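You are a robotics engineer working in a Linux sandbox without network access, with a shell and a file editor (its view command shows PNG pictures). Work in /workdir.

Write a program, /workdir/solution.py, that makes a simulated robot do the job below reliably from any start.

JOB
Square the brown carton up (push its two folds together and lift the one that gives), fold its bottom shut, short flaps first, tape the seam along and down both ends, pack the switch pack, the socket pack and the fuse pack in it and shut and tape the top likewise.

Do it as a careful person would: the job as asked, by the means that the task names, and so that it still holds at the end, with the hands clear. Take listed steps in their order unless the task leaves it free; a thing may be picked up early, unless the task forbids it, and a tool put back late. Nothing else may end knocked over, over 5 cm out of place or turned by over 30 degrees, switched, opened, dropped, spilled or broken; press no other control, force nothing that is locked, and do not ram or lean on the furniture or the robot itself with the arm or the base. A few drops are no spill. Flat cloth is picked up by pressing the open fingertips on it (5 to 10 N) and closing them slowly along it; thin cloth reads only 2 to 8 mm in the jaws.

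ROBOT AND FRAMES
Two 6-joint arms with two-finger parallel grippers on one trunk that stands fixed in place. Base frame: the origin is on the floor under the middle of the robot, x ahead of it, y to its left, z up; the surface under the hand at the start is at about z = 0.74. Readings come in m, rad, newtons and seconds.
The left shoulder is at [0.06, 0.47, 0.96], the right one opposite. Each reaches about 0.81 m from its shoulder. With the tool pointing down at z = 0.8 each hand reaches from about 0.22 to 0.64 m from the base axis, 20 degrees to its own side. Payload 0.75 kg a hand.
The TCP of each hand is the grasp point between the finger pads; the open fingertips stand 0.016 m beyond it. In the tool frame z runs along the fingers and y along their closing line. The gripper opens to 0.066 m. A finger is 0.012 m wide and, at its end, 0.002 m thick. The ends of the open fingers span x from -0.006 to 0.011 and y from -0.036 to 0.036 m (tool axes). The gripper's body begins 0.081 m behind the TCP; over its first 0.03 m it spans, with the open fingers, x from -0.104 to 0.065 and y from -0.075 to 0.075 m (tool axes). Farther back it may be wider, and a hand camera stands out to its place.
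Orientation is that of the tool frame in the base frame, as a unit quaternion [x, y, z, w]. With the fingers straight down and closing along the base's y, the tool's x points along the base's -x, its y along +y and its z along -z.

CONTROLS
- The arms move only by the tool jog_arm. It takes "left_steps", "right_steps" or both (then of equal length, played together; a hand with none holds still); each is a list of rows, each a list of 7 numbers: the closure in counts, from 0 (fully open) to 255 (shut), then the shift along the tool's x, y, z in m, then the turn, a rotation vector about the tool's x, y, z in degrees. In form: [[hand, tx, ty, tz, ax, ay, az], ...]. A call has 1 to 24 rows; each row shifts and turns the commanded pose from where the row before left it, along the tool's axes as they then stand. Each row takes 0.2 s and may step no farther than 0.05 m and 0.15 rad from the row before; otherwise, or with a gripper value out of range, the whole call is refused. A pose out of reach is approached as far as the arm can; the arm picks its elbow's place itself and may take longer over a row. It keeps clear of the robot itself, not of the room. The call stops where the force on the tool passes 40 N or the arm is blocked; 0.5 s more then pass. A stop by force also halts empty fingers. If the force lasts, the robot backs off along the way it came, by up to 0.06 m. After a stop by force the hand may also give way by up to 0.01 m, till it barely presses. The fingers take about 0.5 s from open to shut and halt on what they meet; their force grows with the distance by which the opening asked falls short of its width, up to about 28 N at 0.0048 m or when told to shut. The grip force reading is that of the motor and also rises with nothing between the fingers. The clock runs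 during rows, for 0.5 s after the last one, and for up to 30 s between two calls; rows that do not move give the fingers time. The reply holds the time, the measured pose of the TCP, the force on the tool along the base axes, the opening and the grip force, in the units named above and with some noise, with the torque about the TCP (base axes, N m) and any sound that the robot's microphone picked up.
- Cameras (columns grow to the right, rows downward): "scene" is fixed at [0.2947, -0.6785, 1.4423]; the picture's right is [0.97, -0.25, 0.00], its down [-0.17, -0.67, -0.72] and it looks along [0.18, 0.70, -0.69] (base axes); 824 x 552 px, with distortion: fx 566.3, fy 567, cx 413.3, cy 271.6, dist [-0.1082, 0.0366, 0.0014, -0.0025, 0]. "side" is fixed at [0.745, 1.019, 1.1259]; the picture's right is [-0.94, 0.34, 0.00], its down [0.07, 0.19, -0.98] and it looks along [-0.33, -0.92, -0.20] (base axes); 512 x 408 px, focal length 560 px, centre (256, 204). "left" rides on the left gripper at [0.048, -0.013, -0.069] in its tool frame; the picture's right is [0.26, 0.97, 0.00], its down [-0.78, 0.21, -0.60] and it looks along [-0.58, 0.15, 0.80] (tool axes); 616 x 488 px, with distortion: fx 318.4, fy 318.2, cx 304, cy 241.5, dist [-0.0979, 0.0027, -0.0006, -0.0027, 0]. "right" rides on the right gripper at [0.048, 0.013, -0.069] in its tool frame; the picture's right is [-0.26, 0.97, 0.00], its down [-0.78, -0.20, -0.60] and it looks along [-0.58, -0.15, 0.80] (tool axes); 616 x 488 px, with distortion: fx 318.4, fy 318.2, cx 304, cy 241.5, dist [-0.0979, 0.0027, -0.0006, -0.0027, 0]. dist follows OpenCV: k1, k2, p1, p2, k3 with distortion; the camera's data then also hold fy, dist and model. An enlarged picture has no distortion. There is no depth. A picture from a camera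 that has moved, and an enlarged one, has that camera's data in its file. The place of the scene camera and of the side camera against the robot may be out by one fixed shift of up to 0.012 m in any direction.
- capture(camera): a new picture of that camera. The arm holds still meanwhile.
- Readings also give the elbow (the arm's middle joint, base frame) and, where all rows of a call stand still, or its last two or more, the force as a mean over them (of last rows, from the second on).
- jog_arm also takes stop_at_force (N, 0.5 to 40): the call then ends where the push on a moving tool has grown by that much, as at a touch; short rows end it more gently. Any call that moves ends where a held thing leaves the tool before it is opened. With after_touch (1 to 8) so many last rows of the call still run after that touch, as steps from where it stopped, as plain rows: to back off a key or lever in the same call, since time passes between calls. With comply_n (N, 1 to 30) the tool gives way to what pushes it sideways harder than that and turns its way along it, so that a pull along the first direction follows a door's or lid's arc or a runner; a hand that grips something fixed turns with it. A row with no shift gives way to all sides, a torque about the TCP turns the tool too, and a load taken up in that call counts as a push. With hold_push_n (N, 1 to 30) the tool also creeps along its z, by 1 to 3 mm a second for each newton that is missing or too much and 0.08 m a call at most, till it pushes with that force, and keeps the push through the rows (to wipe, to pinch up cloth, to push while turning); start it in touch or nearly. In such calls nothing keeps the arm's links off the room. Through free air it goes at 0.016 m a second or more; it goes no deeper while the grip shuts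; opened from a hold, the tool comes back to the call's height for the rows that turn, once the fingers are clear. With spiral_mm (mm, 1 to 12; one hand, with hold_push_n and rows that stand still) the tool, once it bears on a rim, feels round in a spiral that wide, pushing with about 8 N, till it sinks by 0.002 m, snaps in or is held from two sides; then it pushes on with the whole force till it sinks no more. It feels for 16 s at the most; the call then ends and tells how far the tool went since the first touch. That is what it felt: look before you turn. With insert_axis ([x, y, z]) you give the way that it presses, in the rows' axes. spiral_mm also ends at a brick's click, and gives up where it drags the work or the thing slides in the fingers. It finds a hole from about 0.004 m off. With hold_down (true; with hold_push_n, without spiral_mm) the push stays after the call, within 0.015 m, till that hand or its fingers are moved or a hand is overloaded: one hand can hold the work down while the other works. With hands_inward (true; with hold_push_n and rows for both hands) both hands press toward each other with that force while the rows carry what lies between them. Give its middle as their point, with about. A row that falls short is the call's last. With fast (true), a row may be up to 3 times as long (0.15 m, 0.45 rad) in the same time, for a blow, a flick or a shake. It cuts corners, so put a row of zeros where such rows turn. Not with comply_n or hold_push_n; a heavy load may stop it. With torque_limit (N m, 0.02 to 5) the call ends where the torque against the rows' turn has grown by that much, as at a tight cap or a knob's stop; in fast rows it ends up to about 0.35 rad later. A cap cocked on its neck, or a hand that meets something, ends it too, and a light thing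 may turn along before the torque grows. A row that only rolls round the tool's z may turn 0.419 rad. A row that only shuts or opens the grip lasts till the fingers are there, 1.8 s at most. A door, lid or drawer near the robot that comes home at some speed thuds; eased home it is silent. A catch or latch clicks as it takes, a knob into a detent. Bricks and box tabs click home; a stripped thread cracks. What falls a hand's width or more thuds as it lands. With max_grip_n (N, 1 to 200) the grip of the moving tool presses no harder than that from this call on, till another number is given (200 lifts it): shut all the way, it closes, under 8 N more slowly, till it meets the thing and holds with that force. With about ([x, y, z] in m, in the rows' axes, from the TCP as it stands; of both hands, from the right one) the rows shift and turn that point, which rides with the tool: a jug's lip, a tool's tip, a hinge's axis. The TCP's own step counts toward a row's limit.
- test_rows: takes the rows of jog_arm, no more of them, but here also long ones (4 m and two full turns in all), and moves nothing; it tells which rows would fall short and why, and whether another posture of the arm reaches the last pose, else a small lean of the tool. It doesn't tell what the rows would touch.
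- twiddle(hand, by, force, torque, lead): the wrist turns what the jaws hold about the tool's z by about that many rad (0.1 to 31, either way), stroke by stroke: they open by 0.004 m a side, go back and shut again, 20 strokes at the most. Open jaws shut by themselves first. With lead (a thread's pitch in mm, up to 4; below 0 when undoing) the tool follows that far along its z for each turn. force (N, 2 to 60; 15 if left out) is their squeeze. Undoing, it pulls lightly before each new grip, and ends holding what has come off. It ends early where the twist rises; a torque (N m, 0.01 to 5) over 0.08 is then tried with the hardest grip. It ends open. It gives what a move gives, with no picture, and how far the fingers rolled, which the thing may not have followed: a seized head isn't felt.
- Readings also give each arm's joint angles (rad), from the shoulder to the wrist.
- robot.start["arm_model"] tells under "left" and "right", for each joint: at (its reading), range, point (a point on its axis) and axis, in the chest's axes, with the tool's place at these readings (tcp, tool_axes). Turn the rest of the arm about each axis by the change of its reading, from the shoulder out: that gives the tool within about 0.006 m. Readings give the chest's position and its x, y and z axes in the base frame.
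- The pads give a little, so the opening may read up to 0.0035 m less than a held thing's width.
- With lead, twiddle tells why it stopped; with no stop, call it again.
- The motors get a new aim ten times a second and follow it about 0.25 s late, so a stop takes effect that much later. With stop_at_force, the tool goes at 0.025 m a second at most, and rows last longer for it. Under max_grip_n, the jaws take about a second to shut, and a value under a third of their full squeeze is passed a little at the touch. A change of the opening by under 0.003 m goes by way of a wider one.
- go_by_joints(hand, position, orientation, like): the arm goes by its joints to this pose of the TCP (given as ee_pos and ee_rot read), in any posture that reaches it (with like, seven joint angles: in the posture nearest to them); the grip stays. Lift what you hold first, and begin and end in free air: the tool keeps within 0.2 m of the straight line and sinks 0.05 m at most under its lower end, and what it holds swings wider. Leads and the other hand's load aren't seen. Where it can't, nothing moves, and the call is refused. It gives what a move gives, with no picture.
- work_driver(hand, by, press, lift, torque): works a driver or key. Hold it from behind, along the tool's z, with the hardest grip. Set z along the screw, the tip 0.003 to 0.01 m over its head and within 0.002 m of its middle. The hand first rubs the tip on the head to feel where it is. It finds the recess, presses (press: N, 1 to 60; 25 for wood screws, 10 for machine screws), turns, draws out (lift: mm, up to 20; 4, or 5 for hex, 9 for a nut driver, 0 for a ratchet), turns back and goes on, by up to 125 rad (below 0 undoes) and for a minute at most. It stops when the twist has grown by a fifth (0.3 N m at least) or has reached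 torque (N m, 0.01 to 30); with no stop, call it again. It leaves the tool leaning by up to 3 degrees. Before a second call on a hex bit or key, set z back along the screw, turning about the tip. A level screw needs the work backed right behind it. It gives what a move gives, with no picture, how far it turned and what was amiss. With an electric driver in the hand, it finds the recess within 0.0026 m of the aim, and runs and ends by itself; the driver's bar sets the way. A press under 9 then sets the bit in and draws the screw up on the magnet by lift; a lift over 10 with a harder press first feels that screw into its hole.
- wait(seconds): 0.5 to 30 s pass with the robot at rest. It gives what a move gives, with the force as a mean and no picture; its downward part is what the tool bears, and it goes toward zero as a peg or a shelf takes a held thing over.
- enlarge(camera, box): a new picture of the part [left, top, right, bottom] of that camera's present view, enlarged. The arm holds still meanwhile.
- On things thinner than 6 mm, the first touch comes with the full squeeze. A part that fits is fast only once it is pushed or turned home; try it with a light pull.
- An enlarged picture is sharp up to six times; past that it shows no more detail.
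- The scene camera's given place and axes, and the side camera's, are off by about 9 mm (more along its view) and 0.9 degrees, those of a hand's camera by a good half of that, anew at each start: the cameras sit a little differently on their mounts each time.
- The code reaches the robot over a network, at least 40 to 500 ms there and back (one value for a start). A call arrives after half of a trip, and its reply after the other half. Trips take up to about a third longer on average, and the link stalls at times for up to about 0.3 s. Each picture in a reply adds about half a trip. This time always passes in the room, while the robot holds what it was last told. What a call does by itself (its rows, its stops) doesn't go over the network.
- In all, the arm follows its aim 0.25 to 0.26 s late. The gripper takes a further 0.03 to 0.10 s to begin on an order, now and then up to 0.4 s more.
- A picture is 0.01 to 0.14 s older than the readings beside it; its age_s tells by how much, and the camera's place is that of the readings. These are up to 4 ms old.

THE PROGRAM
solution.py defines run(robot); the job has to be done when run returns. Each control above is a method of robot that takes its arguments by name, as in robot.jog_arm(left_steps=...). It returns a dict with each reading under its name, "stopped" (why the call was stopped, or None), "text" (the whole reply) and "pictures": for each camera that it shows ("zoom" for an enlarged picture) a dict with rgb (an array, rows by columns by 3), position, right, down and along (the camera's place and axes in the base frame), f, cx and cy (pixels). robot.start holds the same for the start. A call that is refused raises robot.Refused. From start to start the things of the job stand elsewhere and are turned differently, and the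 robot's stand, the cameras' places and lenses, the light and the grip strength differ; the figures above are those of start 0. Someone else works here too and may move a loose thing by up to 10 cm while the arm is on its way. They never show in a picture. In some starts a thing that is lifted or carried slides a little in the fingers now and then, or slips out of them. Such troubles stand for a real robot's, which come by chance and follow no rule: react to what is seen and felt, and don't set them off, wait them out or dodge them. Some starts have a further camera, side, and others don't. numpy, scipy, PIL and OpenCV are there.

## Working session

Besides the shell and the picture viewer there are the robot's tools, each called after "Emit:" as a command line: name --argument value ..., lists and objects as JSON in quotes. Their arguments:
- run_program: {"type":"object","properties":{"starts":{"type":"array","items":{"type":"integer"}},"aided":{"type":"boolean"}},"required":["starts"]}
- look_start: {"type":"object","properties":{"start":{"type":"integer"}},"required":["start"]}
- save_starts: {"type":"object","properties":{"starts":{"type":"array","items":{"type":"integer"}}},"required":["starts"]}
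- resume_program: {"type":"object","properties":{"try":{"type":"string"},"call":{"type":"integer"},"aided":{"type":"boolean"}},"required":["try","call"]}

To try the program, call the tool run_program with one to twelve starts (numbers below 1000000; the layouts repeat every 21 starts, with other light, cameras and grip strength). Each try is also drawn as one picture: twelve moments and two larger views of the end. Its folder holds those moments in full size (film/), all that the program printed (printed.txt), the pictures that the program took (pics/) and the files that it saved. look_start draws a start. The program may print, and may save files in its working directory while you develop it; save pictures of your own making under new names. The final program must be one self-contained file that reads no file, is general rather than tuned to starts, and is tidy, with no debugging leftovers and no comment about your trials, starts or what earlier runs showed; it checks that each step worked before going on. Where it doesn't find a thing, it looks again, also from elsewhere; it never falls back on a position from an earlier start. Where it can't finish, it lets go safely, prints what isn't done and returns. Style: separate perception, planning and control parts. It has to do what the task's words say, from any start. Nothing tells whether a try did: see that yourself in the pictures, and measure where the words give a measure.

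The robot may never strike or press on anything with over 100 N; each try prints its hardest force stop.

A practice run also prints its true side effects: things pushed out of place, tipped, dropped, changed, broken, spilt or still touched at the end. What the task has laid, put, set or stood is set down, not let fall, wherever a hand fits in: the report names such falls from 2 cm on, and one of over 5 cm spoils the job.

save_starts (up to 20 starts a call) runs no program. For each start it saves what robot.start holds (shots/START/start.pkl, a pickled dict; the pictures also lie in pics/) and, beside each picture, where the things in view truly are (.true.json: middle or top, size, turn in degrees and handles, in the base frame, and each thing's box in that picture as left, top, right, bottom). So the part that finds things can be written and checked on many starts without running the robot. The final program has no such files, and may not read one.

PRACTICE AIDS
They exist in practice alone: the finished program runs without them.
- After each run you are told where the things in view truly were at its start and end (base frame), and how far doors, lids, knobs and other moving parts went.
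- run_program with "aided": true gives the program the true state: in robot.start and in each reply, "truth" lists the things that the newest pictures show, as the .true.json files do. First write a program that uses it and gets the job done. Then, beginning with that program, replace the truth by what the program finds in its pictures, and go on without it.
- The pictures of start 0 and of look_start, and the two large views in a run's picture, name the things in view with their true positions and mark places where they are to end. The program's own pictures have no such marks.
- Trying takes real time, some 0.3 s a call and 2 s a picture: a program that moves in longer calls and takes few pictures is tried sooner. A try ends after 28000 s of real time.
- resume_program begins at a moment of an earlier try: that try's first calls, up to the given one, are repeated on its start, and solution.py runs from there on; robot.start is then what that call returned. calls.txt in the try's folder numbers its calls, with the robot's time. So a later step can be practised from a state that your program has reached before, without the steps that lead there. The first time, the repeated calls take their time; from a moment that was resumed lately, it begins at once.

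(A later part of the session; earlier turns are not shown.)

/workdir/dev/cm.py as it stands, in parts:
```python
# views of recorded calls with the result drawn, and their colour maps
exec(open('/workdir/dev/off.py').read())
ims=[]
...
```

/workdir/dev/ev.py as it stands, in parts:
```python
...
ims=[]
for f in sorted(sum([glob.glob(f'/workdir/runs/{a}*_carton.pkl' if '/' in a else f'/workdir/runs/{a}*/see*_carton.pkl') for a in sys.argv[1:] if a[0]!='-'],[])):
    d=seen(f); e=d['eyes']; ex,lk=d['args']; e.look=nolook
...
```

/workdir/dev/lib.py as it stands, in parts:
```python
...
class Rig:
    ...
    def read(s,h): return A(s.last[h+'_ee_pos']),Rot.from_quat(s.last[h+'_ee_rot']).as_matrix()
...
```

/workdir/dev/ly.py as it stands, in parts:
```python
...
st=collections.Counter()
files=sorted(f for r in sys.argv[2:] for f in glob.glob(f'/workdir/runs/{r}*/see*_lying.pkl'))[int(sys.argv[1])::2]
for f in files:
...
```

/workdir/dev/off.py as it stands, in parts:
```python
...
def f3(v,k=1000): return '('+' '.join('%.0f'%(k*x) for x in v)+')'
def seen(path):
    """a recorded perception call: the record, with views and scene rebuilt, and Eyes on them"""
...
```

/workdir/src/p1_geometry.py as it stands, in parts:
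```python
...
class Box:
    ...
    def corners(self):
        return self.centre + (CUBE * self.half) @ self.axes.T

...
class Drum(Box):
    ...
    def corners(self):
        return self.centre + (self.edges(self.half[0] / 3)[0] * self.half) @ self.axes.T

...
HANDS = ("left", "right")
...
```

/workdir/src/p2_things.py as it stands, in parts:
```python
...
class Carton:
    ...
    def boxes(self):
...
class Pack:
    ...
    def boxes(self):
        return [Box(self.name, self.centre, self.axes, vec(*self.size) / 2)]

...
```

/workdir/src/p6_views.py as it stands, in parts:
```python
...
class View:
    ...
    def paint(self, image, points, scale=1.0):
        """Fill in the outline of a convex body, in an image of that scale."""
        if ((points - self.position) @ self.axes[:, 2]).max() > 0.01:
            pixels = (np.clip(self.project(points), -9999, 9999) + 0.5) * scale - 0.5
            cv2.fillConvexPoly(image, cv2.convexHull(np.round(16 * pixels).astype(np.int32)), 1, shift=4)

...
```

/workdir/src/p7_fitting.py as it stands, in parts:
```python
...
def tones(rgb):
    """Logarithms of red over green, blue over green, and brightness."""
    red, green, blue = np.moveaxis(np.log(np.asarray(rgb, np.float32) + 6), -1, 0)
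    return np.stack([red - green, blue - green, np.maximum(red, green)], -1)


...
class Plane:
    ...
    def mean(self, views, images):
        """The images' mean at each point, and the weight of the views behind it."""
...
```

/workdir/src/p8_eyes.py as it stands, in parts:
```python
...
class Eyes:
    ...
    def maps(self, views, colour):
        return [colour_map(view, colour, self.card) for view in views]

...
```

View /workdir/v/a.png

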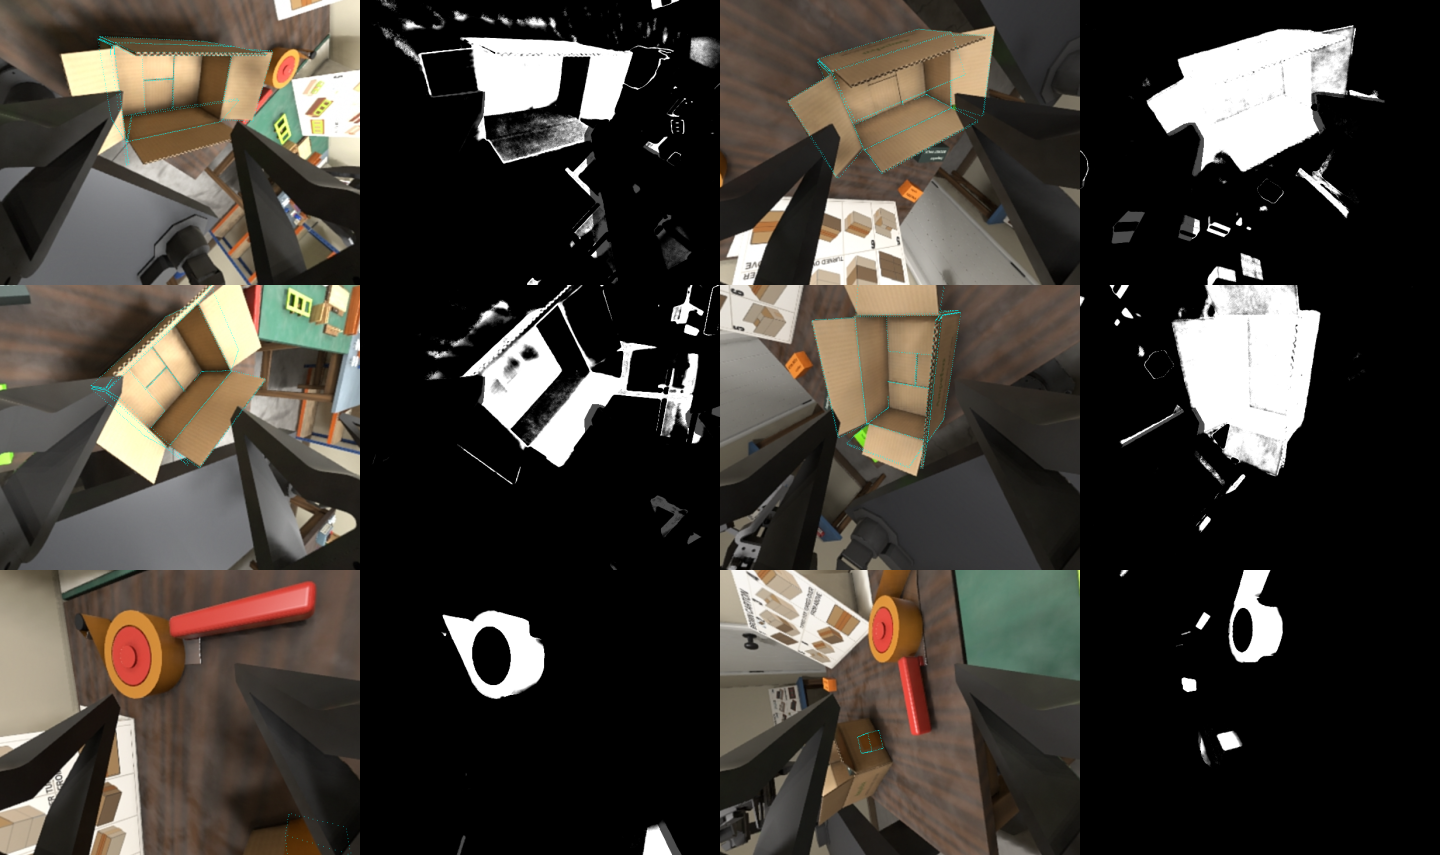

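```bash
cd /workdir && cat > /tmp/t.py <<'E'
exec(open('/workdir/dev/off.py').read())
def mask(v,boxes,er):
    m=np.zeros(v.free.shape,np.uint8)
    for b in boxes: v.paint(m,b.corners())
    return (cv2.erode(m,np.ones((er,er),np.uint8)) if er>0 else cv2.dilate(m,np.ones((-er,-er),np.uint8)))>0
for r in sys.argv[1:]:
  for run in sorted(glob.glob(f'/workdir/runs/{r}*')):
    P={h:[] for h in HANDS}; M={h:[] for h in HANDS}; B={h:[] for h in HANDS}
    for f in sorted(glob.glob(run+'/see*_carton.pkl'))[1:9]:
        d=seen(f); e=d['eyes']; c=d['got']
        if c is None or min(c.upper)>70 or any(len(a.held) for a in e.control.arms.values()): continue
        if '49' in run and min(c.upper)<-20: c=replace(c,upper=(-60,-60,0,0))
        for v,m in zip(d['views'],e.maps(d['views'],'carton')):
            k=mask(v,c.boxes(),9)&v.free; P[v.hand].append(cv2.GaussianBlur(v.rgb,(0,0),1.)[k][::7]); M[v.hand].append(m[k].mean())
            k=mask(v,c.boxes(),-61)&~mask(v,c.boxes(),-9)&v.free; B[v.hand].append(m[k].mean())
    o=run[14:]
    for h in HANDS:
        p=np.vstack(P[h]); o+=' | %s in %.2f min %.2f out %.2f max %.2f sat %.2f'%(f3(e.card[h],100),np.mean(M[h]),min(M[h]),np.mean(B[h]),max(B[h]),(p[:,0]>250).mean())
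        if len(sys.argv)==2 and '49' in r:
            t=tones(p)
            for lo in range(0,256,25):
                k=(p[:,2]>=lo)&(p[:,2]<lo+25)
                if k.sum()>50: print(h,lo,k.sum(),np.median(p[k],0),np.percentile(t[k,0],(5,50,95)),np.percentile(t[k,1],(5,50,95)))
    print(o,flush=True)
E
cp /tmp/t.py dev/cs.py; export OMP_NUM_THREADS=1; python3 dev/cs.py 081_start49;  (python3 dev/cs.py 081 > /tmp/a.txt & python3 dev/cs.py 079 078 > /tmp/b.txt; wait); cat /tmp/a.txt /tmp/b.txt
```

```text
left 0 1578 [59. 41. 20.] [0.215 0.33  0.445] [-1.139 -0.58  -0.449]
left 25 18344 [71. 56. 33.] [0.193 0.236 0.346] [-0.575 -0.472 -0.405]
left 50 1334 [111.   84.5  57. ] [0.164 0.213 0.29 ] [-0.461 -0.331 -0.234]
left 75 1034 [142. 118.  88.] [0.14  0.182 0.212] [-0.317 -0.273 -0.221]
left 100 2434 [187. 156. 116.] [0.143 0.177 0.2  ] [-0.325 -0.281 -0.231]
left 125 4811 [219. 182. 134.] [0.151 0.176 0.193] [-0.335 -0.289 -0.25 ]
left 150 1961 [254. 215. 160.] [0.1   0.157 0.185] [-0.307 -0.292 -0.243]
left 175 263 [255. 238. 178.] [0.012 0.063 0.105] [-0.29  -0.284 -0.239]
right 0 939 [91. 53. 17.] [0.245 0.489 0.514] [-1.127 -1.022 -0.36 ]
right 25 3887 [92. 68. 44.] [0.217 0.273 0.341] [-0.544 -0.426 -0.31 ]
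right 50 14720 [118.  91.  61.] [0.208 0.25  0.272] [-0.428 -0.386 -0.301]
right 75 7582 [146. 117.  84.] [0.169 0.21  0.235] [-0.348 -0.317 -0.261]
right 100 7678 [181. 150. 111.] [0.163 0.186 0.202] [-0.329 -0.292 -0.251]
right 125 1358 [213. 175. 130.] [0.162 0.184 0.202] [-0.308 -0.291 -0.241]
081_start49 | (17 -30 556) in 0.71 min 0.60 out 0.04 max 0.04 sat 0.06 | (20 -32 528) in 0.96 min 0.91 out 0.04 max 0.07 sat 0.00
081_start20 | (19 -29 525) in 0.70 min 0.49 out 0.03 max 0.05 sat 0.00 | (19 -30 531) in 0.96 min 0.92 out 0.02 max 0.02 sat 0.00
081_start41 | (19 -32 498) in 0.64 min 0.39 out 0.04 max 0.06 sat 0.00 | (20 -32 502) in 0.97 min 0.94 out 0.01 max 0.02 sat 0.00
081_start44 | (24 -39 516) in 0.83 min 0.64 out 0.04 max 0.06 sat 0.00 | (21 -35 529) in 0.99 min 0.97 out 0.01 max 0.04 sat 0.00
081_start45 | (16 -34 515) in 0.79 min 0.71 out 0.03 max 0.04 sat 0.00 | (21 -37 539) in 0.96 min 0.92 out 0.02 max 0.05 sat 0.00
081_start46 | (23 -39 509) in 0.82 min 0.54 out 0.03 max 0.05 sat 0.00 | (27 -41 530) in 0.98 min 0.97 out 0.02 max 0.05 sat 0.00
081_start47 | (25 -35 518) in 0.79 min 0.65 out 0.03 max 0.06 sat 0.00 | (22 -36 512) in 0.95 min 0.90 out 0.01 max 0.02 sat 0.00
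081_start48 | (21 -30 505) in 0.76 min 0.67 out 0.03 max 0.04 sat 0.00 | (18 -27 518) in 0.95 min 0.91 out 0.02 max 0.03 sat 0.00
081_start49 | (17 -30 556) in 0.71 min 0.60 out 0.04 max 0.04 sat 0.06 | (20 -32 528) in 0.96 min 0.91 out 0.04 max 0.07 sat 0.00
081_start50 | (18 -31 526) in 0.66 min 0.54 out 0.05 max 0.07 sat 0.00 | (21 -28 545) in 0.97 min 0.92 out 0.01 max 0.02 sat 0.02
081_start51 | (23 -33 526) in 0.77 min 0.63 out 0.05 max 0.07 sat 0.00 | (24 -35 540) in 0.98 min 0.94 out 0.02 max 0.05 sat 0.00
081_start52 | (21 -33 519) in 0.72 min 0.54 out 0.03 max 0.05 sat 0.00 | (21 -34 524) in 0.97 min 0.93 out 0.03 max 0.07 sat 0.00
081_start53 | (22 -35 514) in 0.77 min 0.64 out 0.04 max 0.06 sat 0.00 | (19 -30 511) in 0.97 min 0.94 out 0.01 max 0.02 sat 0.00
079_start23 | (16 -29 526) in 0.79 min 0.66 out 0.05 max 0.07 sat 0.00 | (11 -26 526) in 0.99 min 0.99 out 0.02 max 0.02 sat 0.00
079_start25 | (20 -35 538) in 0.83 min 0.70 out 0.03 max 0.04 sat 0.00 | (20 -34 529) in 0.98 min 0.92 out 0.02 max 0.05 sat 0.00
079_start27 | (23 -38 523) in 0.76 min 0.63 out 0.03 max 0.05 sat 0.00 | (23 -36 528) in 0.97 min 0.95 out 0.02 max 0.05 sat 0.00
079_start28 | (25 -37 520) in 0.71 min 0.44 out 0.02 max 0.03 sat 0.00 | (19 -31 519) in 0.97 min 0.92 out 0.01 max 0.03 sat 0.00
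079_start30 | (31 -44 530) in 0.78 min 0.64 out 0.07 max 0.11 sat 0.00 | (27 -43 518) in 0.98 min 0.94 out 0.02 max 0.03 sat 0.00
079_start31 | (21 -35 538) in 0.79 min 0.63 out 0.05 max 0.08 sat 0.00 | (24 -36 536) in 0.98 min 0.94 out 0.02 max 0.07 sat 0.00
079_start34 | (18 -31 541) in 0.79 min 0.66 out 0.04 max 0.08 sat 0.02 | (14 -30 528) in 0.97 min 0.91 out 0.01 max 0.02 sat 0.00
079_start38 | (22 -32 531) in 0.82 min 0.73 out 0.05 max 0.07 sat 0.00 | (20 -34 515) in 0.98 min 0.95 out 0.01 max 0.03 sat 0.00
079_start42 | (22 -35 494) in 0.77 min 0.55 out 0.04 max 0.09 sat 0.00 | (26 -35 525) in 0.97 min 0.92 out 0.02 max 0.03 sat 0.00
079_start43 | (18 -32 512) in 0.80 min 0.66 out 0.03 max 0.06 sat 0.00 | (23 -36 508) in 0.97 min 0.90 out 0.01 max 0.02 sat 0.00
078_start10 | (29 -39 527) in 0.69 min 0.47 out 0.05 max 0.07 sat 0.00 | (21 -35 549) in 0.96 min 0.89 out 0.02 max 0.06 sat 0.17
078_start12 | (20 -33 518) in 0.84 min 0.74 out 0.04 max 0.06 sat 0.00 | (25 -38 516) in 0.96 min 0.89 out 0.02 max 0.03 sat 0.00
078_start13 | (18 -31 530) in 0.80 min 0.68 out 0.05 max 0.07 sat 0.00 | (20 -31 519) in 0.97 min 0.91 out 0.02 max 0.07 sat 0.00
078_start14 | (19 -27 535) in 0.80 min 0.64 out 0.03 max 0.05 sat 0.00 | (21 -34 548) in 0.98 min 0.95 out 0.01 max 0.03 sat 0.02
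078_start16 | (22 -32 511) in 0.78 min 0.58 out 0.04 max 0.07 sat 0.00 | (20 -30 505) in 0.96 min 0.91 out 0.01 max 0.02 sat 0.00
078_start17 | (24 -33 540) in 0.82 min 0.73 out 0.04 max 0.06 sat 0.00 | (27 -38 540) in 0.96 min 0.92 out 0.02 max 0.02 sat 0.05
078_start19 | (21 -32 519) in 0.80 min 0.67 out 0.03 max 0.05 sat 0.00 | (23 -32 526) in 0.97 min 0.91 out 0.02 max 0.03 sat 0.00
078_start3 | (19 -28 500) in 0.79 min 0.60 out 0.03 max 0.04 sat 0.00 | (20 -32 471) in 0.96 min 0.92 out 0.01 max 0.01 sat 0.00
078_start9 | (12 -28 527) in 0.82 min 0.67 out 0.04 max 0.07 sat 0.00 | (21 -33 521) in 0.97 min 0.90 out 0.02 max 0.06 sat 0.00
```

```bash
cd /workdir; wc -l src/*.py; cat src/p7_fitting.py
```

```text
   309 src/p1_geometry.py
   191 src/p2_things.py
   136 src/p3_control.py
   271 src/p4_planning.py
   530 src/p5_moves.py
   178 src/p6_views.py
   197 src/p7_fitting.py
   261 src/p8_eyes.py
   574 src/p9_job.py
  2647 total


# ======================================================================================
# Perception: fitting models to pictures
# ======================================================================================

def tones(rgb):
    """Logarithms of red over green, blue over green, and brightness."""
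    red, green, blue = np.moveaxis(np.log(np.asarray(rgb, np.float32) + 6), -1, 0)
    return np.stack([red - green, blue - green, np.maximum(red, green)], -1)


def between(values, low, high, soft):
    return np.clip(np.minimum(values - low, high - values) / soft + 0.5, 0, 1)


# Ranges of the three tones, counted from those of the flat carton.
PLAIN_CARD = vec(0.22, -0.33, 5.15)
COLOURS = {"card": ((-0.16, 0.16), (-0.2, 0.14), (-0.5, 0.6)),
           "carton": ((-0.09, 0.13), (-0.2, 0.09), (-1.5, 0.45)),
           "table": ((-0.14, 0.12), (0.08, 0.33), (-1.9, -0.25)),
           "switch pack": ((-2, -0.42), (-4, -0.1), (-1.3, 1.5)),
           "socket pack": ((-0.6, -0.2), (0.12, 0.6), (-2.6, -0.25)),
           "fuse pack": ((0.14, 0.9), (-3, -0.17), (-1.1, 1.5)),
           "red": ((0.32, 3), (-0.22, 0.6), (-1.8, 1.5)),
           "gun": ((0.12, 3), (-3, 0.6), (-1.8, 1.5))}


def colour_map(view, colour, card):
    """How well each pixel has the colour, from 0 to 1. `card` holds each camera's tones of the carton.

    The packs are glossy, so a very bright pixel also counts in part for the colour it would have without the glare.
    """
    def match(rgb):
        values = tones(rgb) - card[view.hand]
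        return np.prod([between(values[..., k], *COLOURS[colour][k], soft)
                        for k, soft in enumerate((0.05, 0.05, 0.2))], axis=0).astype(np.float32)

    rgb = cv2.GaussianBlur(view.rgb, (0, 0), 1.0).astype(np.float32)
    if colour not in PACK_SIZES:
        return match(rgb)
    unglared = np.where(rgb > 251, 320, rgb) - 0.65 * rgb.min(-1, keepdims=True)
    return np.maximum(match(rgb), np.where(rgb.max(-1) > 215, 0.65 * match(unglared), 0))


class Plane:
    """A level grid over the table, on which the views can be laid."""

    def __init__(self, height, step=0.004, low=(0.1, -0.68), high=(0.86, 0.42)):
        self.step = step
        xs, ys = np.arange(low[0], high[0], step), np.arange(low[1], high[1], step)
        self.points = np.stack([*np.meshgrid(xs, ys), np.full((len(ys), len(xs)), height)], -1)

    def mean(self, views, images):
        """The images' mean at each point, and the weight of the views behind it."""
        total = weight = 0
        for view, image in zip(views, images):
            pixels = view.project(self.points)
            seen = view.sample(view.free.astype(np.float32), pixels) * unit(view.position - self.points)[..., 2] ** 2
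            total, weight = total + seen * view.sample(image, pixels), weight + seen
        return (total / np.maximum(weight, 1e-3)).astype(np.float32), weight

    def best_match(self, values, boxes, yaws, rim=0.012):
        """Where the boxes' footprint has high values inside and low ones round it: score, x, y, yaw."""
        size = math.ceil((max(np.linalg.norm(box.corners()[:, :2], axis=1).max() for box in boxes) + rim) / self.step)
        patch = np.dstack([*np.meshgrid(*[np.arange(-size, size + 1) * self.step] * 2), np.zeros((2 * size + 1,) * 2)])
        best = (-1.0, 0, 0, 0)
        for yaw in yaws:
            gap = np.min([box.distance(patch @ turn(Z, yaw) + box.centre[2] * Z) for box in boxes], axis=0)
            inside, around = gap < 0, (gap > 0) & (gap < rim)
            score = cv2.filter2D(values, -1, inside / inside.sum() - 0.8 * around / around.sum(),
                                 borderType=cv2.BORDER_CONSTANT)
            at = np.unravel_index(score.argmax(), score.shape)
            best = max(best, (float(score[at]), *self.points[at][:2], yaw))
        return best


class Outline:
    """Compares the outline of the solids `make(values)` with a colour's maps of the views."""
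    SCALE, EVEN = 0.3, 0.45                      # a pixel with so much of the colour speaks neither for nor against

    def __init__(self, make, values, views, maps, others):
        def shrunk(image):
            return cv2.resize(image, None, fx=self.SCALE, fy=self.SCALE, interpolation=cv2.INTER_AREA)

        self.make, self.views, self.evidence, self.known = make, views, [], []
        for view, colour in zip(views, maps):
            depth = min(np.linalg.norm(box.centre - view.position) for box in make(values))
            covered = (~view.free).astype(np.uint8)
            for box in others:
                if np.linalg.norm(box.centre - view.position) < depth + 0.03:
                    view.paint(covered, box.corners())
            self.known.append(shrunk(1 - covered.astype(np.float32)))
            self.evidence.append(shrunk(colour - self.EVEN) * self.known[-1])

    def sums(self, values, images):
        """Each image's sum within the outline."""
        bodies, sums = [box.corners() for box in self.make(values)], []
        for view, image in zip(self.views, images):
            mask = np.zeros(image.shape, np.uint8)
            for body in bodies:
                view.paint(mask, body, self.SCALE)
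            sums.append(float((image * mask).sum()))
        return np.array(sums)

    def share(self, values, glossy):
        """The share of the outline's area that has the colour. For a glossy thing the best view counts."""
        evidence, area = self.sums(values, self.evidence), self.sums(values, self.known)
        pairs = zip(evidence, area) if glossy else [(evidence.sum(), area.sum())]
        return max(own / size + self.EVEN if size > 25 else 0.0 for own, size in pairs)

    def climb(self, values, steps):
        score = self.sums(values, self.evidence).sum()
        for _ in range(12):
            before = score
            for step, sign in itertools.product(np.diag(steps), (1, -1)):
                while (trial := self.sums(values + sign * step, self.evidence).sum()) > score + 2:
                    values, score = values + sign * step, trial
            if score == before:
                break
        return score, values

    def best(self, starts, steps):
        """The values under which the outline best covers the colour."""
        values = max((self.climb(np.array(start), 4 * steps) for start in starts), key=lambda result: result[0])[1]
        for factor in (2, 1, 0.5):
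            values = self.climb(values, factor * steps)[1]
        return values


def match_edges(view, solids, others, points, directions, reach):
    """For edge points that the view shows: their index, normal, found place along it, and weight."""
    index = np.flatnonzero(~np.any([box.hides(points, view.position) for box in solids + others], axis=0))
    pixels = view.project(points[index])
    tangent = view.project(points[index] + 0.001 * directions[index]) - pixels
    length = np.linalg.norm(tangent, axis=1)
    tangent = tangent / np.maximum(length, 1e-6)[:, None]
    normal = tangent[:, ::-1] * vec(-1, 1)
    offsets = np.arange(-reach - 1, reach + 1.1, 0.5)
    lines = pixels[:, None] + offsets[:, None] * normal[:, None]
    if not len(index):
        return index, normal, np.zeros(0), np.zeros(0), np.zeros(0, bool)
    body = np.zeros((2 * view.free.shape[0], 2 * view.free.shape[1]), np.uint8)
    for box in solids:
        view.paint(body, box.corners(), 2.0)
    within = view.sample(body, 2 * lines + 0.5) > 0
    middle = len(offsets) // 2
    outline = within[:, middle - 2] != within[:, middle + 2]
    usable = (view.sample(view.free.astype(np.uint8), lines).all(1) & (length > 0.25)
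              & (outline | within.all(1)))
    profile = sum(view.sample(view.smooth, lines + along * tangent[:, None]) for along in (-2, 0, 2)) / 3
    change = np.linalg.norm(profile[:, 2:] - profile[:, :-2], axis=-1)
    peaks = (change[:, 1:-1] >= change[:, :-2]) & (change[:, 1:-1] >= change[:, 2:])
    liking = peaks * np.sqrt(change[:, 1:-1]) * np.exp(-0.5 * (offsets[2:-2] / reach) ** 2)
    best, rows = liking.argmax(1) + 1, np.arange(len(index))
    before, peak, after = (change[rows, best + k] for k in (-1, 0, 1))
    found = offsets[best + 1] + 0.25 * np.clip((after - before) / np.maximum(2 * peak - before - after, 1e-6), -1, 1)
    weight = peaks.any(1) * np.clip((peak - 0.12) / 0.5, 0, 1) * np.where(outline, 1, 0.6)
    return [column[usable] for column in (index, normal, (pixels * normal).sum(1) + found, weight, outline)]


def edge_evidence(box, solids, others, views):
    """How much more of a box's edges, as far as the solids leave them in sight, is seen than is missed."""
    points, directions = box.edges(0.008)
    points, directions = box.centre + (points * box.half) @ box.axes.T, directions @ box.axes.T
    return sum((match_edges(view, solids, others, points, directions, 1.5)[3] - 0.2).sum() for view in views)


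def fit_edges(make, values, spread, views, others, reaches, spacing=0.008, further=None):
    """Refine values so that the edges of `make(values)` lie on edges in the views.

    Returns them with the share of the outline that does. `further(values)` gives more residuals.
    """
    start = np.array(values, float)
    samples = [box.edges(spacing) for box in make(start)]

    def edge_points(solids):
        return np.vstack([box.centre + (own * box.half) @ box.axes.T for box, (own, _) in zip(solids, samples)])

    for reach in reaches:
        solids = make(values)
        directions = np.vstack([own @ box.axes.T for box, (_, own) in zip(solids, samples)])
        matches = [match_edges(view, solids, others, edge_points(solids), directions, reach) for view in views]
        weight, outline = (np.concatenate([match[k] for match in matches]) for k in (3, 4))

        def misses(trial):
            points = edge_points(make(trial))
            return np.concatenate([(view.project(points[index]) * normal).sum(1) - found
                                   for view, (index, normal, found, _, _) in zip(views, matches)])

        def residuals(trial):
            return np.r_[softened(misses(trial), reach / 3, weight), (trial - start) / spread,
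                         further(trial) if further else ()]

        values = least_squares(residuals, values, x_scale=spread, max_nfev=6).x
    agree = (np.abs(misses(values)) < 1.5) & (weight > 0.15) & outline
    return values, agree.sum() / max(outline.sum(), 15)
```

```bash
cd /workdir; cat src/p8_eyes.py
```

```text
# ======================================================================================
# Perception: finding the things
# ======================================================================================

WIDE_REACHES = (14, 10, 6, 4, 2.5)               # pixels within which edges are sought, round by round
# How far a held thing may sit off its grip: metres along its own axes and degrees about them.
PACK_PLAY, GUN_PLAY = vec(0.006, 0.003, 0.006, 2, 5, 2), vec(0.0005, 0.0004, 0.003, 0.5, 4, 0.2)

# Before the survey, everything low over the table or far out on it counts as taken.
UNSEEN = [block("unseen", (0.2, -0.8, 0.7), (1, 0.6, 0.86)), block("unseen", (0.66, -0.8, 0.7), (1, 0.6, 1.2))]


def leaflet_box(points):
    """The space that the slanted leaflet at the back of the table takes, from points seen on it."""
    points = points[(points[:, 2] > 0.79) & (points[:, 2] < 1.1) & (points[:, 0] > 0.55) & (np.abs(points[:, 1]) < 0.5)]
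    if len(points) < 60:
        return block("leaflet", (0.7, -0.45, TABLE), (1, 0.4, 1.05))
    on = np.ones(len(points), bool)
    for tolerance in (0.08, 0.03, 0.012, 0.006):
        middle = np.median(points[on], axis=0)
        normal = np.linalg.svd(points[on] - middle, full_matrices=False)[2][2]
        on = np.abs((points - middle) @ normal) < tolerance
    axes = frame(normal * np.sign(normal[0]), Z)
    across = np.percentile((points[on] - middle) @ axes[:, 0], (0.5, 99.5)) + (-0.03, 0.03)
    foot = (TABLE - middle[2]) / axes[2, 1]
    return block("leaflet", (across[0], foot, -0.003), (across[1], foot + 0.33, 0.1)).placed(middle, axes)


class Eyes:
    """Takes pictures with the hands' cameras and keeps the scene up to date from them."""

    def __init__(self, control, mover, scene):
        self.control, self.mover, self.planner, self.scene = control, mover, mover.planner, scene
        self.mounts = {hand: given_mount(control.reading, hand) for hand in HANDS}
        self.card = {hand: PLAIN_CARD for hand in HANDS}
        for hand in HANDS:
            control.arms[hand].camera = self.mounts[hand]

    def take(self, hand):
        control = self.control
        return View(control.capture(hand), hand, self.mounts[hand], control.arms,
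                    {own: control.measured(own) for own in HANDS}, {own: control.width(own) for own in HANDS})

    def maps(self, views, colour):
        return [colour_map(view, colour, self.card) for view in views]

    def spot(self, views, colour, height, boxes, yaws, step=0.004, taken=()):
        """The best place, away from the boxes `taken`, for a footprint of that colour and height: score, x, y, yaw."""
        plane = Plane(height, step)
        values = plane.mean(views, self.maps(views, colour))[0]
        for box in taken:
            values *= box.distance(plane.points) > 0.02
        return plane.best_match(values, boxes, yaws)

    def survey(self):
        """Look the table over, calibrate the arms by it and find everything."""
        self.scene.fixtures, views = UNSEEN, []
        for attempt in range(3):
            for hand in HANDS:
                self.mover.park(other(hand))
                for posture in SURVEY[hand]:
                    varied = np.array(posture) + attempt * vec(0.06, -0.04, 0, 0, -0.08, 0.25)
                    if self.mover.try_reach(hand, varied, hold=2):
                        views.append(self.take(hand))
            if self.study(views[-24:]):
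                return
        raise Failure("not all of the things were found on the table")

    def study(self, views):
        calibration = Calibration(views, self.mounts)
        found = [self.spot(views, "card", 0.75, [block("", (-0.185, -0.125, -1), (0.185, 0.125, 1))],
                           range(-140, -39, 4), 0.006)]
        self.learn_card(views, Carton(*found[0][1:]))
        found += [self.spot(views, name, TABLE + size[2], Pack(name, 0, 0, 0, size).boxes(), range(0, 180, 6))
                  for name, size in PACK_SIZES.items()]
        found.append(self.spot(views, "red", TABLE + 0.049, GUN_RED_PARTS, range(-180, 180, 4)))
        if min(score for score, *_ in found) < 0.3 or np.median(np.abs(calibration.misses())) > 1:
            return False
        count = len(calibration.values)

        def make(values):
            calibration.apply(values[:count])
            carton, *packs, gun = values[count:].reshape(-1, 3)
            self.scene.carton, self.scene.gun = Carton(*carton), Gun(*gun)
            self.scene.packs = {name: Pack(name, *place, PACK_SIZES[name]) for name, place in zip(PACK_SIZES, packs)}
            return self.scene.boxes(without=("unseen", "platform", "leaflet", "beyond"))

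        values, support = fit_edges(make, np.r_[calibration.values, np.array(found)[:, 1:].ravel()],
                                    np.r_[Calibration.SPREAD, [0.02, 0.02, 5] * len(found)], views, [],
                                    reaches=(10, 6, 4, 2.5), spacing=0.012,
                                    further=lambda trial: calibration.residuals(trial[:count]))
        make(values)
        calibration.adopt(values[:count])
        self.scene.table = self.table_top(views)
        right_edge = self.scene.table.corners()[:, 1].min()
        self.scene.fixtures = [leaflet_box(calibration.points()),
                               block("beyond", (0.6, -1.2, TABLE), (1.2, right_edge - 0.09, 1.1))]
        return support > 0.5

    def learn_card(self, views, carton):
        """Colours are judged against that of the carton, as each camera sees it."""
        points = np.array([[carton.at(along, carton.rise, height) for along in np.linspace(-0.14, 0.14, 15)]
                           for height in np.linspace(-0.1, 0.1, 11)])
        for hand in HANDS:
            seen = np.vstack([view.sample(view.rgb, view.project(points))[
                view.sample(view.free.astype(np.uint8), view.project(points)) > 0]
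                for view in views if view.hand == hand])
            if len(seen) > 30:
                self.card[hand] = np.median(tones(seen), axis=0)

    def table_top(self, views):
        """The table top, out to where its colour first changes on the near side, the right and the left."""
        plane, scene = Plane(TABLE), self.scene
        wood, weight = plane.mean(views, self.maps(views, "table"))
        light = plane.mean(views, [tones(view.rgb)[..., 2] - self.card[view.hand][2] for view in views])[0]
        things = [box for thing in (*scene.packs.values(), scene.gun) for box in thing.boxes()]
        bare = (weight > 0.2) & (gap(plane.points[..., None, :], [*things, scene.carton.ground()]) > 0.015)
        corners = np.vstack([box.corners() for box in things])
        low, high = corners.min(0), corners.max(0)

        def edge(axis, sign, start):
            across = plane.points[..., 1 - axis]
            strip = bare & (across > low[1 - axis]) & (across < high[1 - axis])
            lines = np.round((plane.points[..., axis] - start) * sign / plane.step)
            usual = np.median(light[strip & (np.abs(lines + 8) < 8)])
            for k in range(1, 70):
                line = strip & (lines == k)
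                if line.sum() < 8 or np.percentile(wood[line], 65) < 0.85 or abs(np.median(light[line]) - usual) > 0.15:
                    break
            return start + sign * (k - 1) * plane.step

        return block("table", (edge(0, -1, low[0]), edge(1, -1, low[1]), -1), (1, edge(1, 1, high[1]), 2))

    def look(self, hands, target, distance, slope, earlier=(), side=None):
        """New views of the target, one from each of the hands, from other places than the earlier ones."""
        used = [view.position for view in earlier]
        for hand in hands:
            self.control.opening[hand] = OPEN
        for hand in sorted(hands, key=lambda own: np.linalg.norm(self.control.aimed(own)[0] - target)):
            for posture in self.planner.viewpoints(hand, target, distance, slope, used, side)[:60:20]:
                if self.mover.try_reach(hand, posture, hold=2):
                    arm = self.control.arms[hand]
                    used.append(arm.pose(posture, at=arm.camera[0])[0])
                    break
        return [self.take(hand) for hand in hands]

    def obstacles(self, without):
        """What may hide the thing of that name."""
        boxes = self.scene.boxes(without=(without, "leaflet", "beyond"))
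        for hand, arm in self.control.arms.items():
            point, tool = self.control.pose(hand)
            boxes += [Box(hand, point + tool @ (ball[:3] - TIP), tool, np.full(3, ball[3]))
                      for ball in arm.held if hand != without]
        return boxes

    def fit(self, make, starts, steps, spread, views, colour, name):
        """The values under which `make(values)` agrees with the views, and how well it does, from 0 to 1."""
        others, glossy = self.obstacles(name), name in PACK_SIZES
        outline = Outline(make, starts[0], views, self.maps(views, colour), others)
        rough = outline.best(starts, steps)
        tries = [(rough, WIDE_REACHES[2:])] + [(start, WIDE_REACHES) for start in [rough] + (starts if glossy else [])]
        fits = [fit_edges(make, start, spread, views, others, reaches) for start, reaches in tries]
        values, support = max(fits, key=lambda fit: fit[1] + glossy * outline.share(fit[0], glossy) / 2)
        return values, min(support, outline.share(values, glossy))

    def short_flap(self, carton, side, expected, views):
        """The carton with a short flap that leans into it, where its outline tells nothing, set by its edges."""
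        def evidence(trial):
            solids = trial.boxes()
            flap = next(box for box in solids if box.name == f"carton upper flap {side}")
            rim = flap.centre + (0.9 * flap.edges(0.008)[0] * flap.half) @ flap.axes.T
            astray = sum(view.sample(image, view.project(rim[None])).sum() for view, image in zip(views, surroundings))
            return edge_evidence(flap, solids, others, views) - astray - 0.15 * abs(trial.upper[side] - expected)

        others, flaps = self.obstacles("carton"), carton.upper
        surroundings = [(1 - card) * view.free for view, card in zip(views, self.maps(views, "carton"))]
        return max((replace(carton, upper=(*flaps[:side], angle, *flaps[side + 1:])) for angle in range(15, 100, 3)),
                   key=evidence)

    def find_carton(self, expected, likely=(), hands=HANDS, views=()):
        """Measure the carton's place and corner, and its upper flaps if other `likely` states are given."""
        count = 8 if likely and not expected.lying else 4

        def carton(values):
            upper = expected.upper if count == 4 else np.clip(values[4:], -110, 89)
            upper = (87, 87, *upper[2:]) if count == 8 and min(upper[2:]) > 25 else tuple(upper)
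            return replace(expected, x=values[0], y=values[1], yaw=values[2], upper=upper,
                           corner=float(np.clip(values[3], 2, 140)))

        self.scene.carton, views = expected, list(views)
        for attempt in range(3):
            while len(views) < 2 * (attempt + 1):
                views += self.look(hands, expected.centre + 0.03 * Z, 0.37 + 0.03 * attempt, 50, views)
            starts = [vec(own.x, own.y, own.yaw, own.corner, *own.upper)[:count] for own in (expected, *likely)]
            if attempt:
                starts += [starts[0] + np.r_[0.07 * heading(way)[:2], [0] * (count - 2)] for way in range(0, 360, 60)]
            values, quality = self.fit(lambda trial: carton(trial).boxes(), starts,
                                       vec(0.003, 0.003, 1.5, 2, 4, 4, 4, 4)[:count],
                                       vec(0.01, 0.01, 4, 5, 10, 10, 10, 10)[:count], views, "carton", "carton")
            if quality > 0.5:
                found = carton(values)
                for side in (0, 1):
                    if count == 8 and found.upper[side] > 20 and min(found.upper[2:]) <= 25:
                        found = self.short_flap(found, side, expected.upper[side], views)
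                self.scene.carton = found
                return found
        raise Failure("the carton is not seen as it should be")

    def find_lying(self, expected, name, hand):
        """Measure where a pack or the gun lies, from afar as well if it is not at its place."""
        def thing(values):
            return replace(expected, x=values[0], y=values[1], yaw=values[2])

        distance, slope, at_first_sight = (0.3, 65, 0.68) if name == "gun" else (0.24, 55, 0.8)
        footprint = GUN_RED_PARTS if name == "gun" else thing((0, 0, 0)).boxes()
        height = max(box.corners()[:, 2].max() for box in expected.boxes()) - 0.003
        taken = self.scene.fixtures + ([] if name == "gun" else [box.grown(0.015) for box in self.scene.gun.boxes()])
        views, guess = [], expected
        for attempt in range(5):
            views += self.look([hand], guess.centre, distance + 0.12 * (attempt % 2), slope, views)
            score, *place = self.spot(views, name, height, footprint, range(-180, 180, 6), taken=taken)
            starts = [vec(own.x, own.y, own.yaw) for own in dict.fromkeys((guess, expected, thing(place)))]
            values, quality = self.fit(lambda trial: thing(trial).boxes(), starts, vec(0.002, 0.002, 1.5),
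                                       vec(0.01, 0.01, 4), views, name, name)
            quality *= gap(thing(values).centre[None], taken) > 0
            if quality > (0.5 if attempt else at_first_sight):
                return thing(values)
            guess = thing(values) if quality > 0.5 else thing(place) if score > 0.25 else expected
        raise Failure(f"the {name} is not found")

    def find_pack(self, expected, hand="left"):
        self.scene.packs[expected.name] = expected
        self.scene.packs[expected.name] = self.find_lying(expected, expected.name, hand)
        return self.scene.packs[expected.name]

    def find_gun(self):
        self.scene.gun = self.find_lying(self.scene.gun, "gun", "right")
        return self.scene.gun

    def find_held(self, hand, grip, boxes, name, views):
        """Measure how a thing sits in a hand: it may have turned and slid between the pads. None if it is not seen."""
        point, tool = self.control.pose(hand)

        def seated(values):
            return Grip(grip.point + values[:3], from_rotvec(np.radians(values[3:])) @ grip.axes)

        def make(values):
            pose = seated(values).carried(point, tool)
            return [box.placed(*pose) for box in boxes]

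        spread, others = GUN_PLAY if name == "gun" else PACK_PLAY, self.obstacles(hand)
        values, quality = fit_edges(make, np.zeros(6), spread, views, others, WIDE_REACHES)
        if quality < 0.85:
            shifted = [fit_edges(make, sign * start, spread, views, others, WIDE_REACHES)
                       for start in np.diag(2.5 * spread)[::2] for sign in (1, -1)]
            if name != "gun":
                shifted.append(self.fit(make, [np.zeros(6)], spread / 3, spread, views, name, hand))
            values, quality = max([(values, quality + 0.05), *shifted], key=lambda result: result[1])
        return seated(values) if quality > 0.45 else None
```

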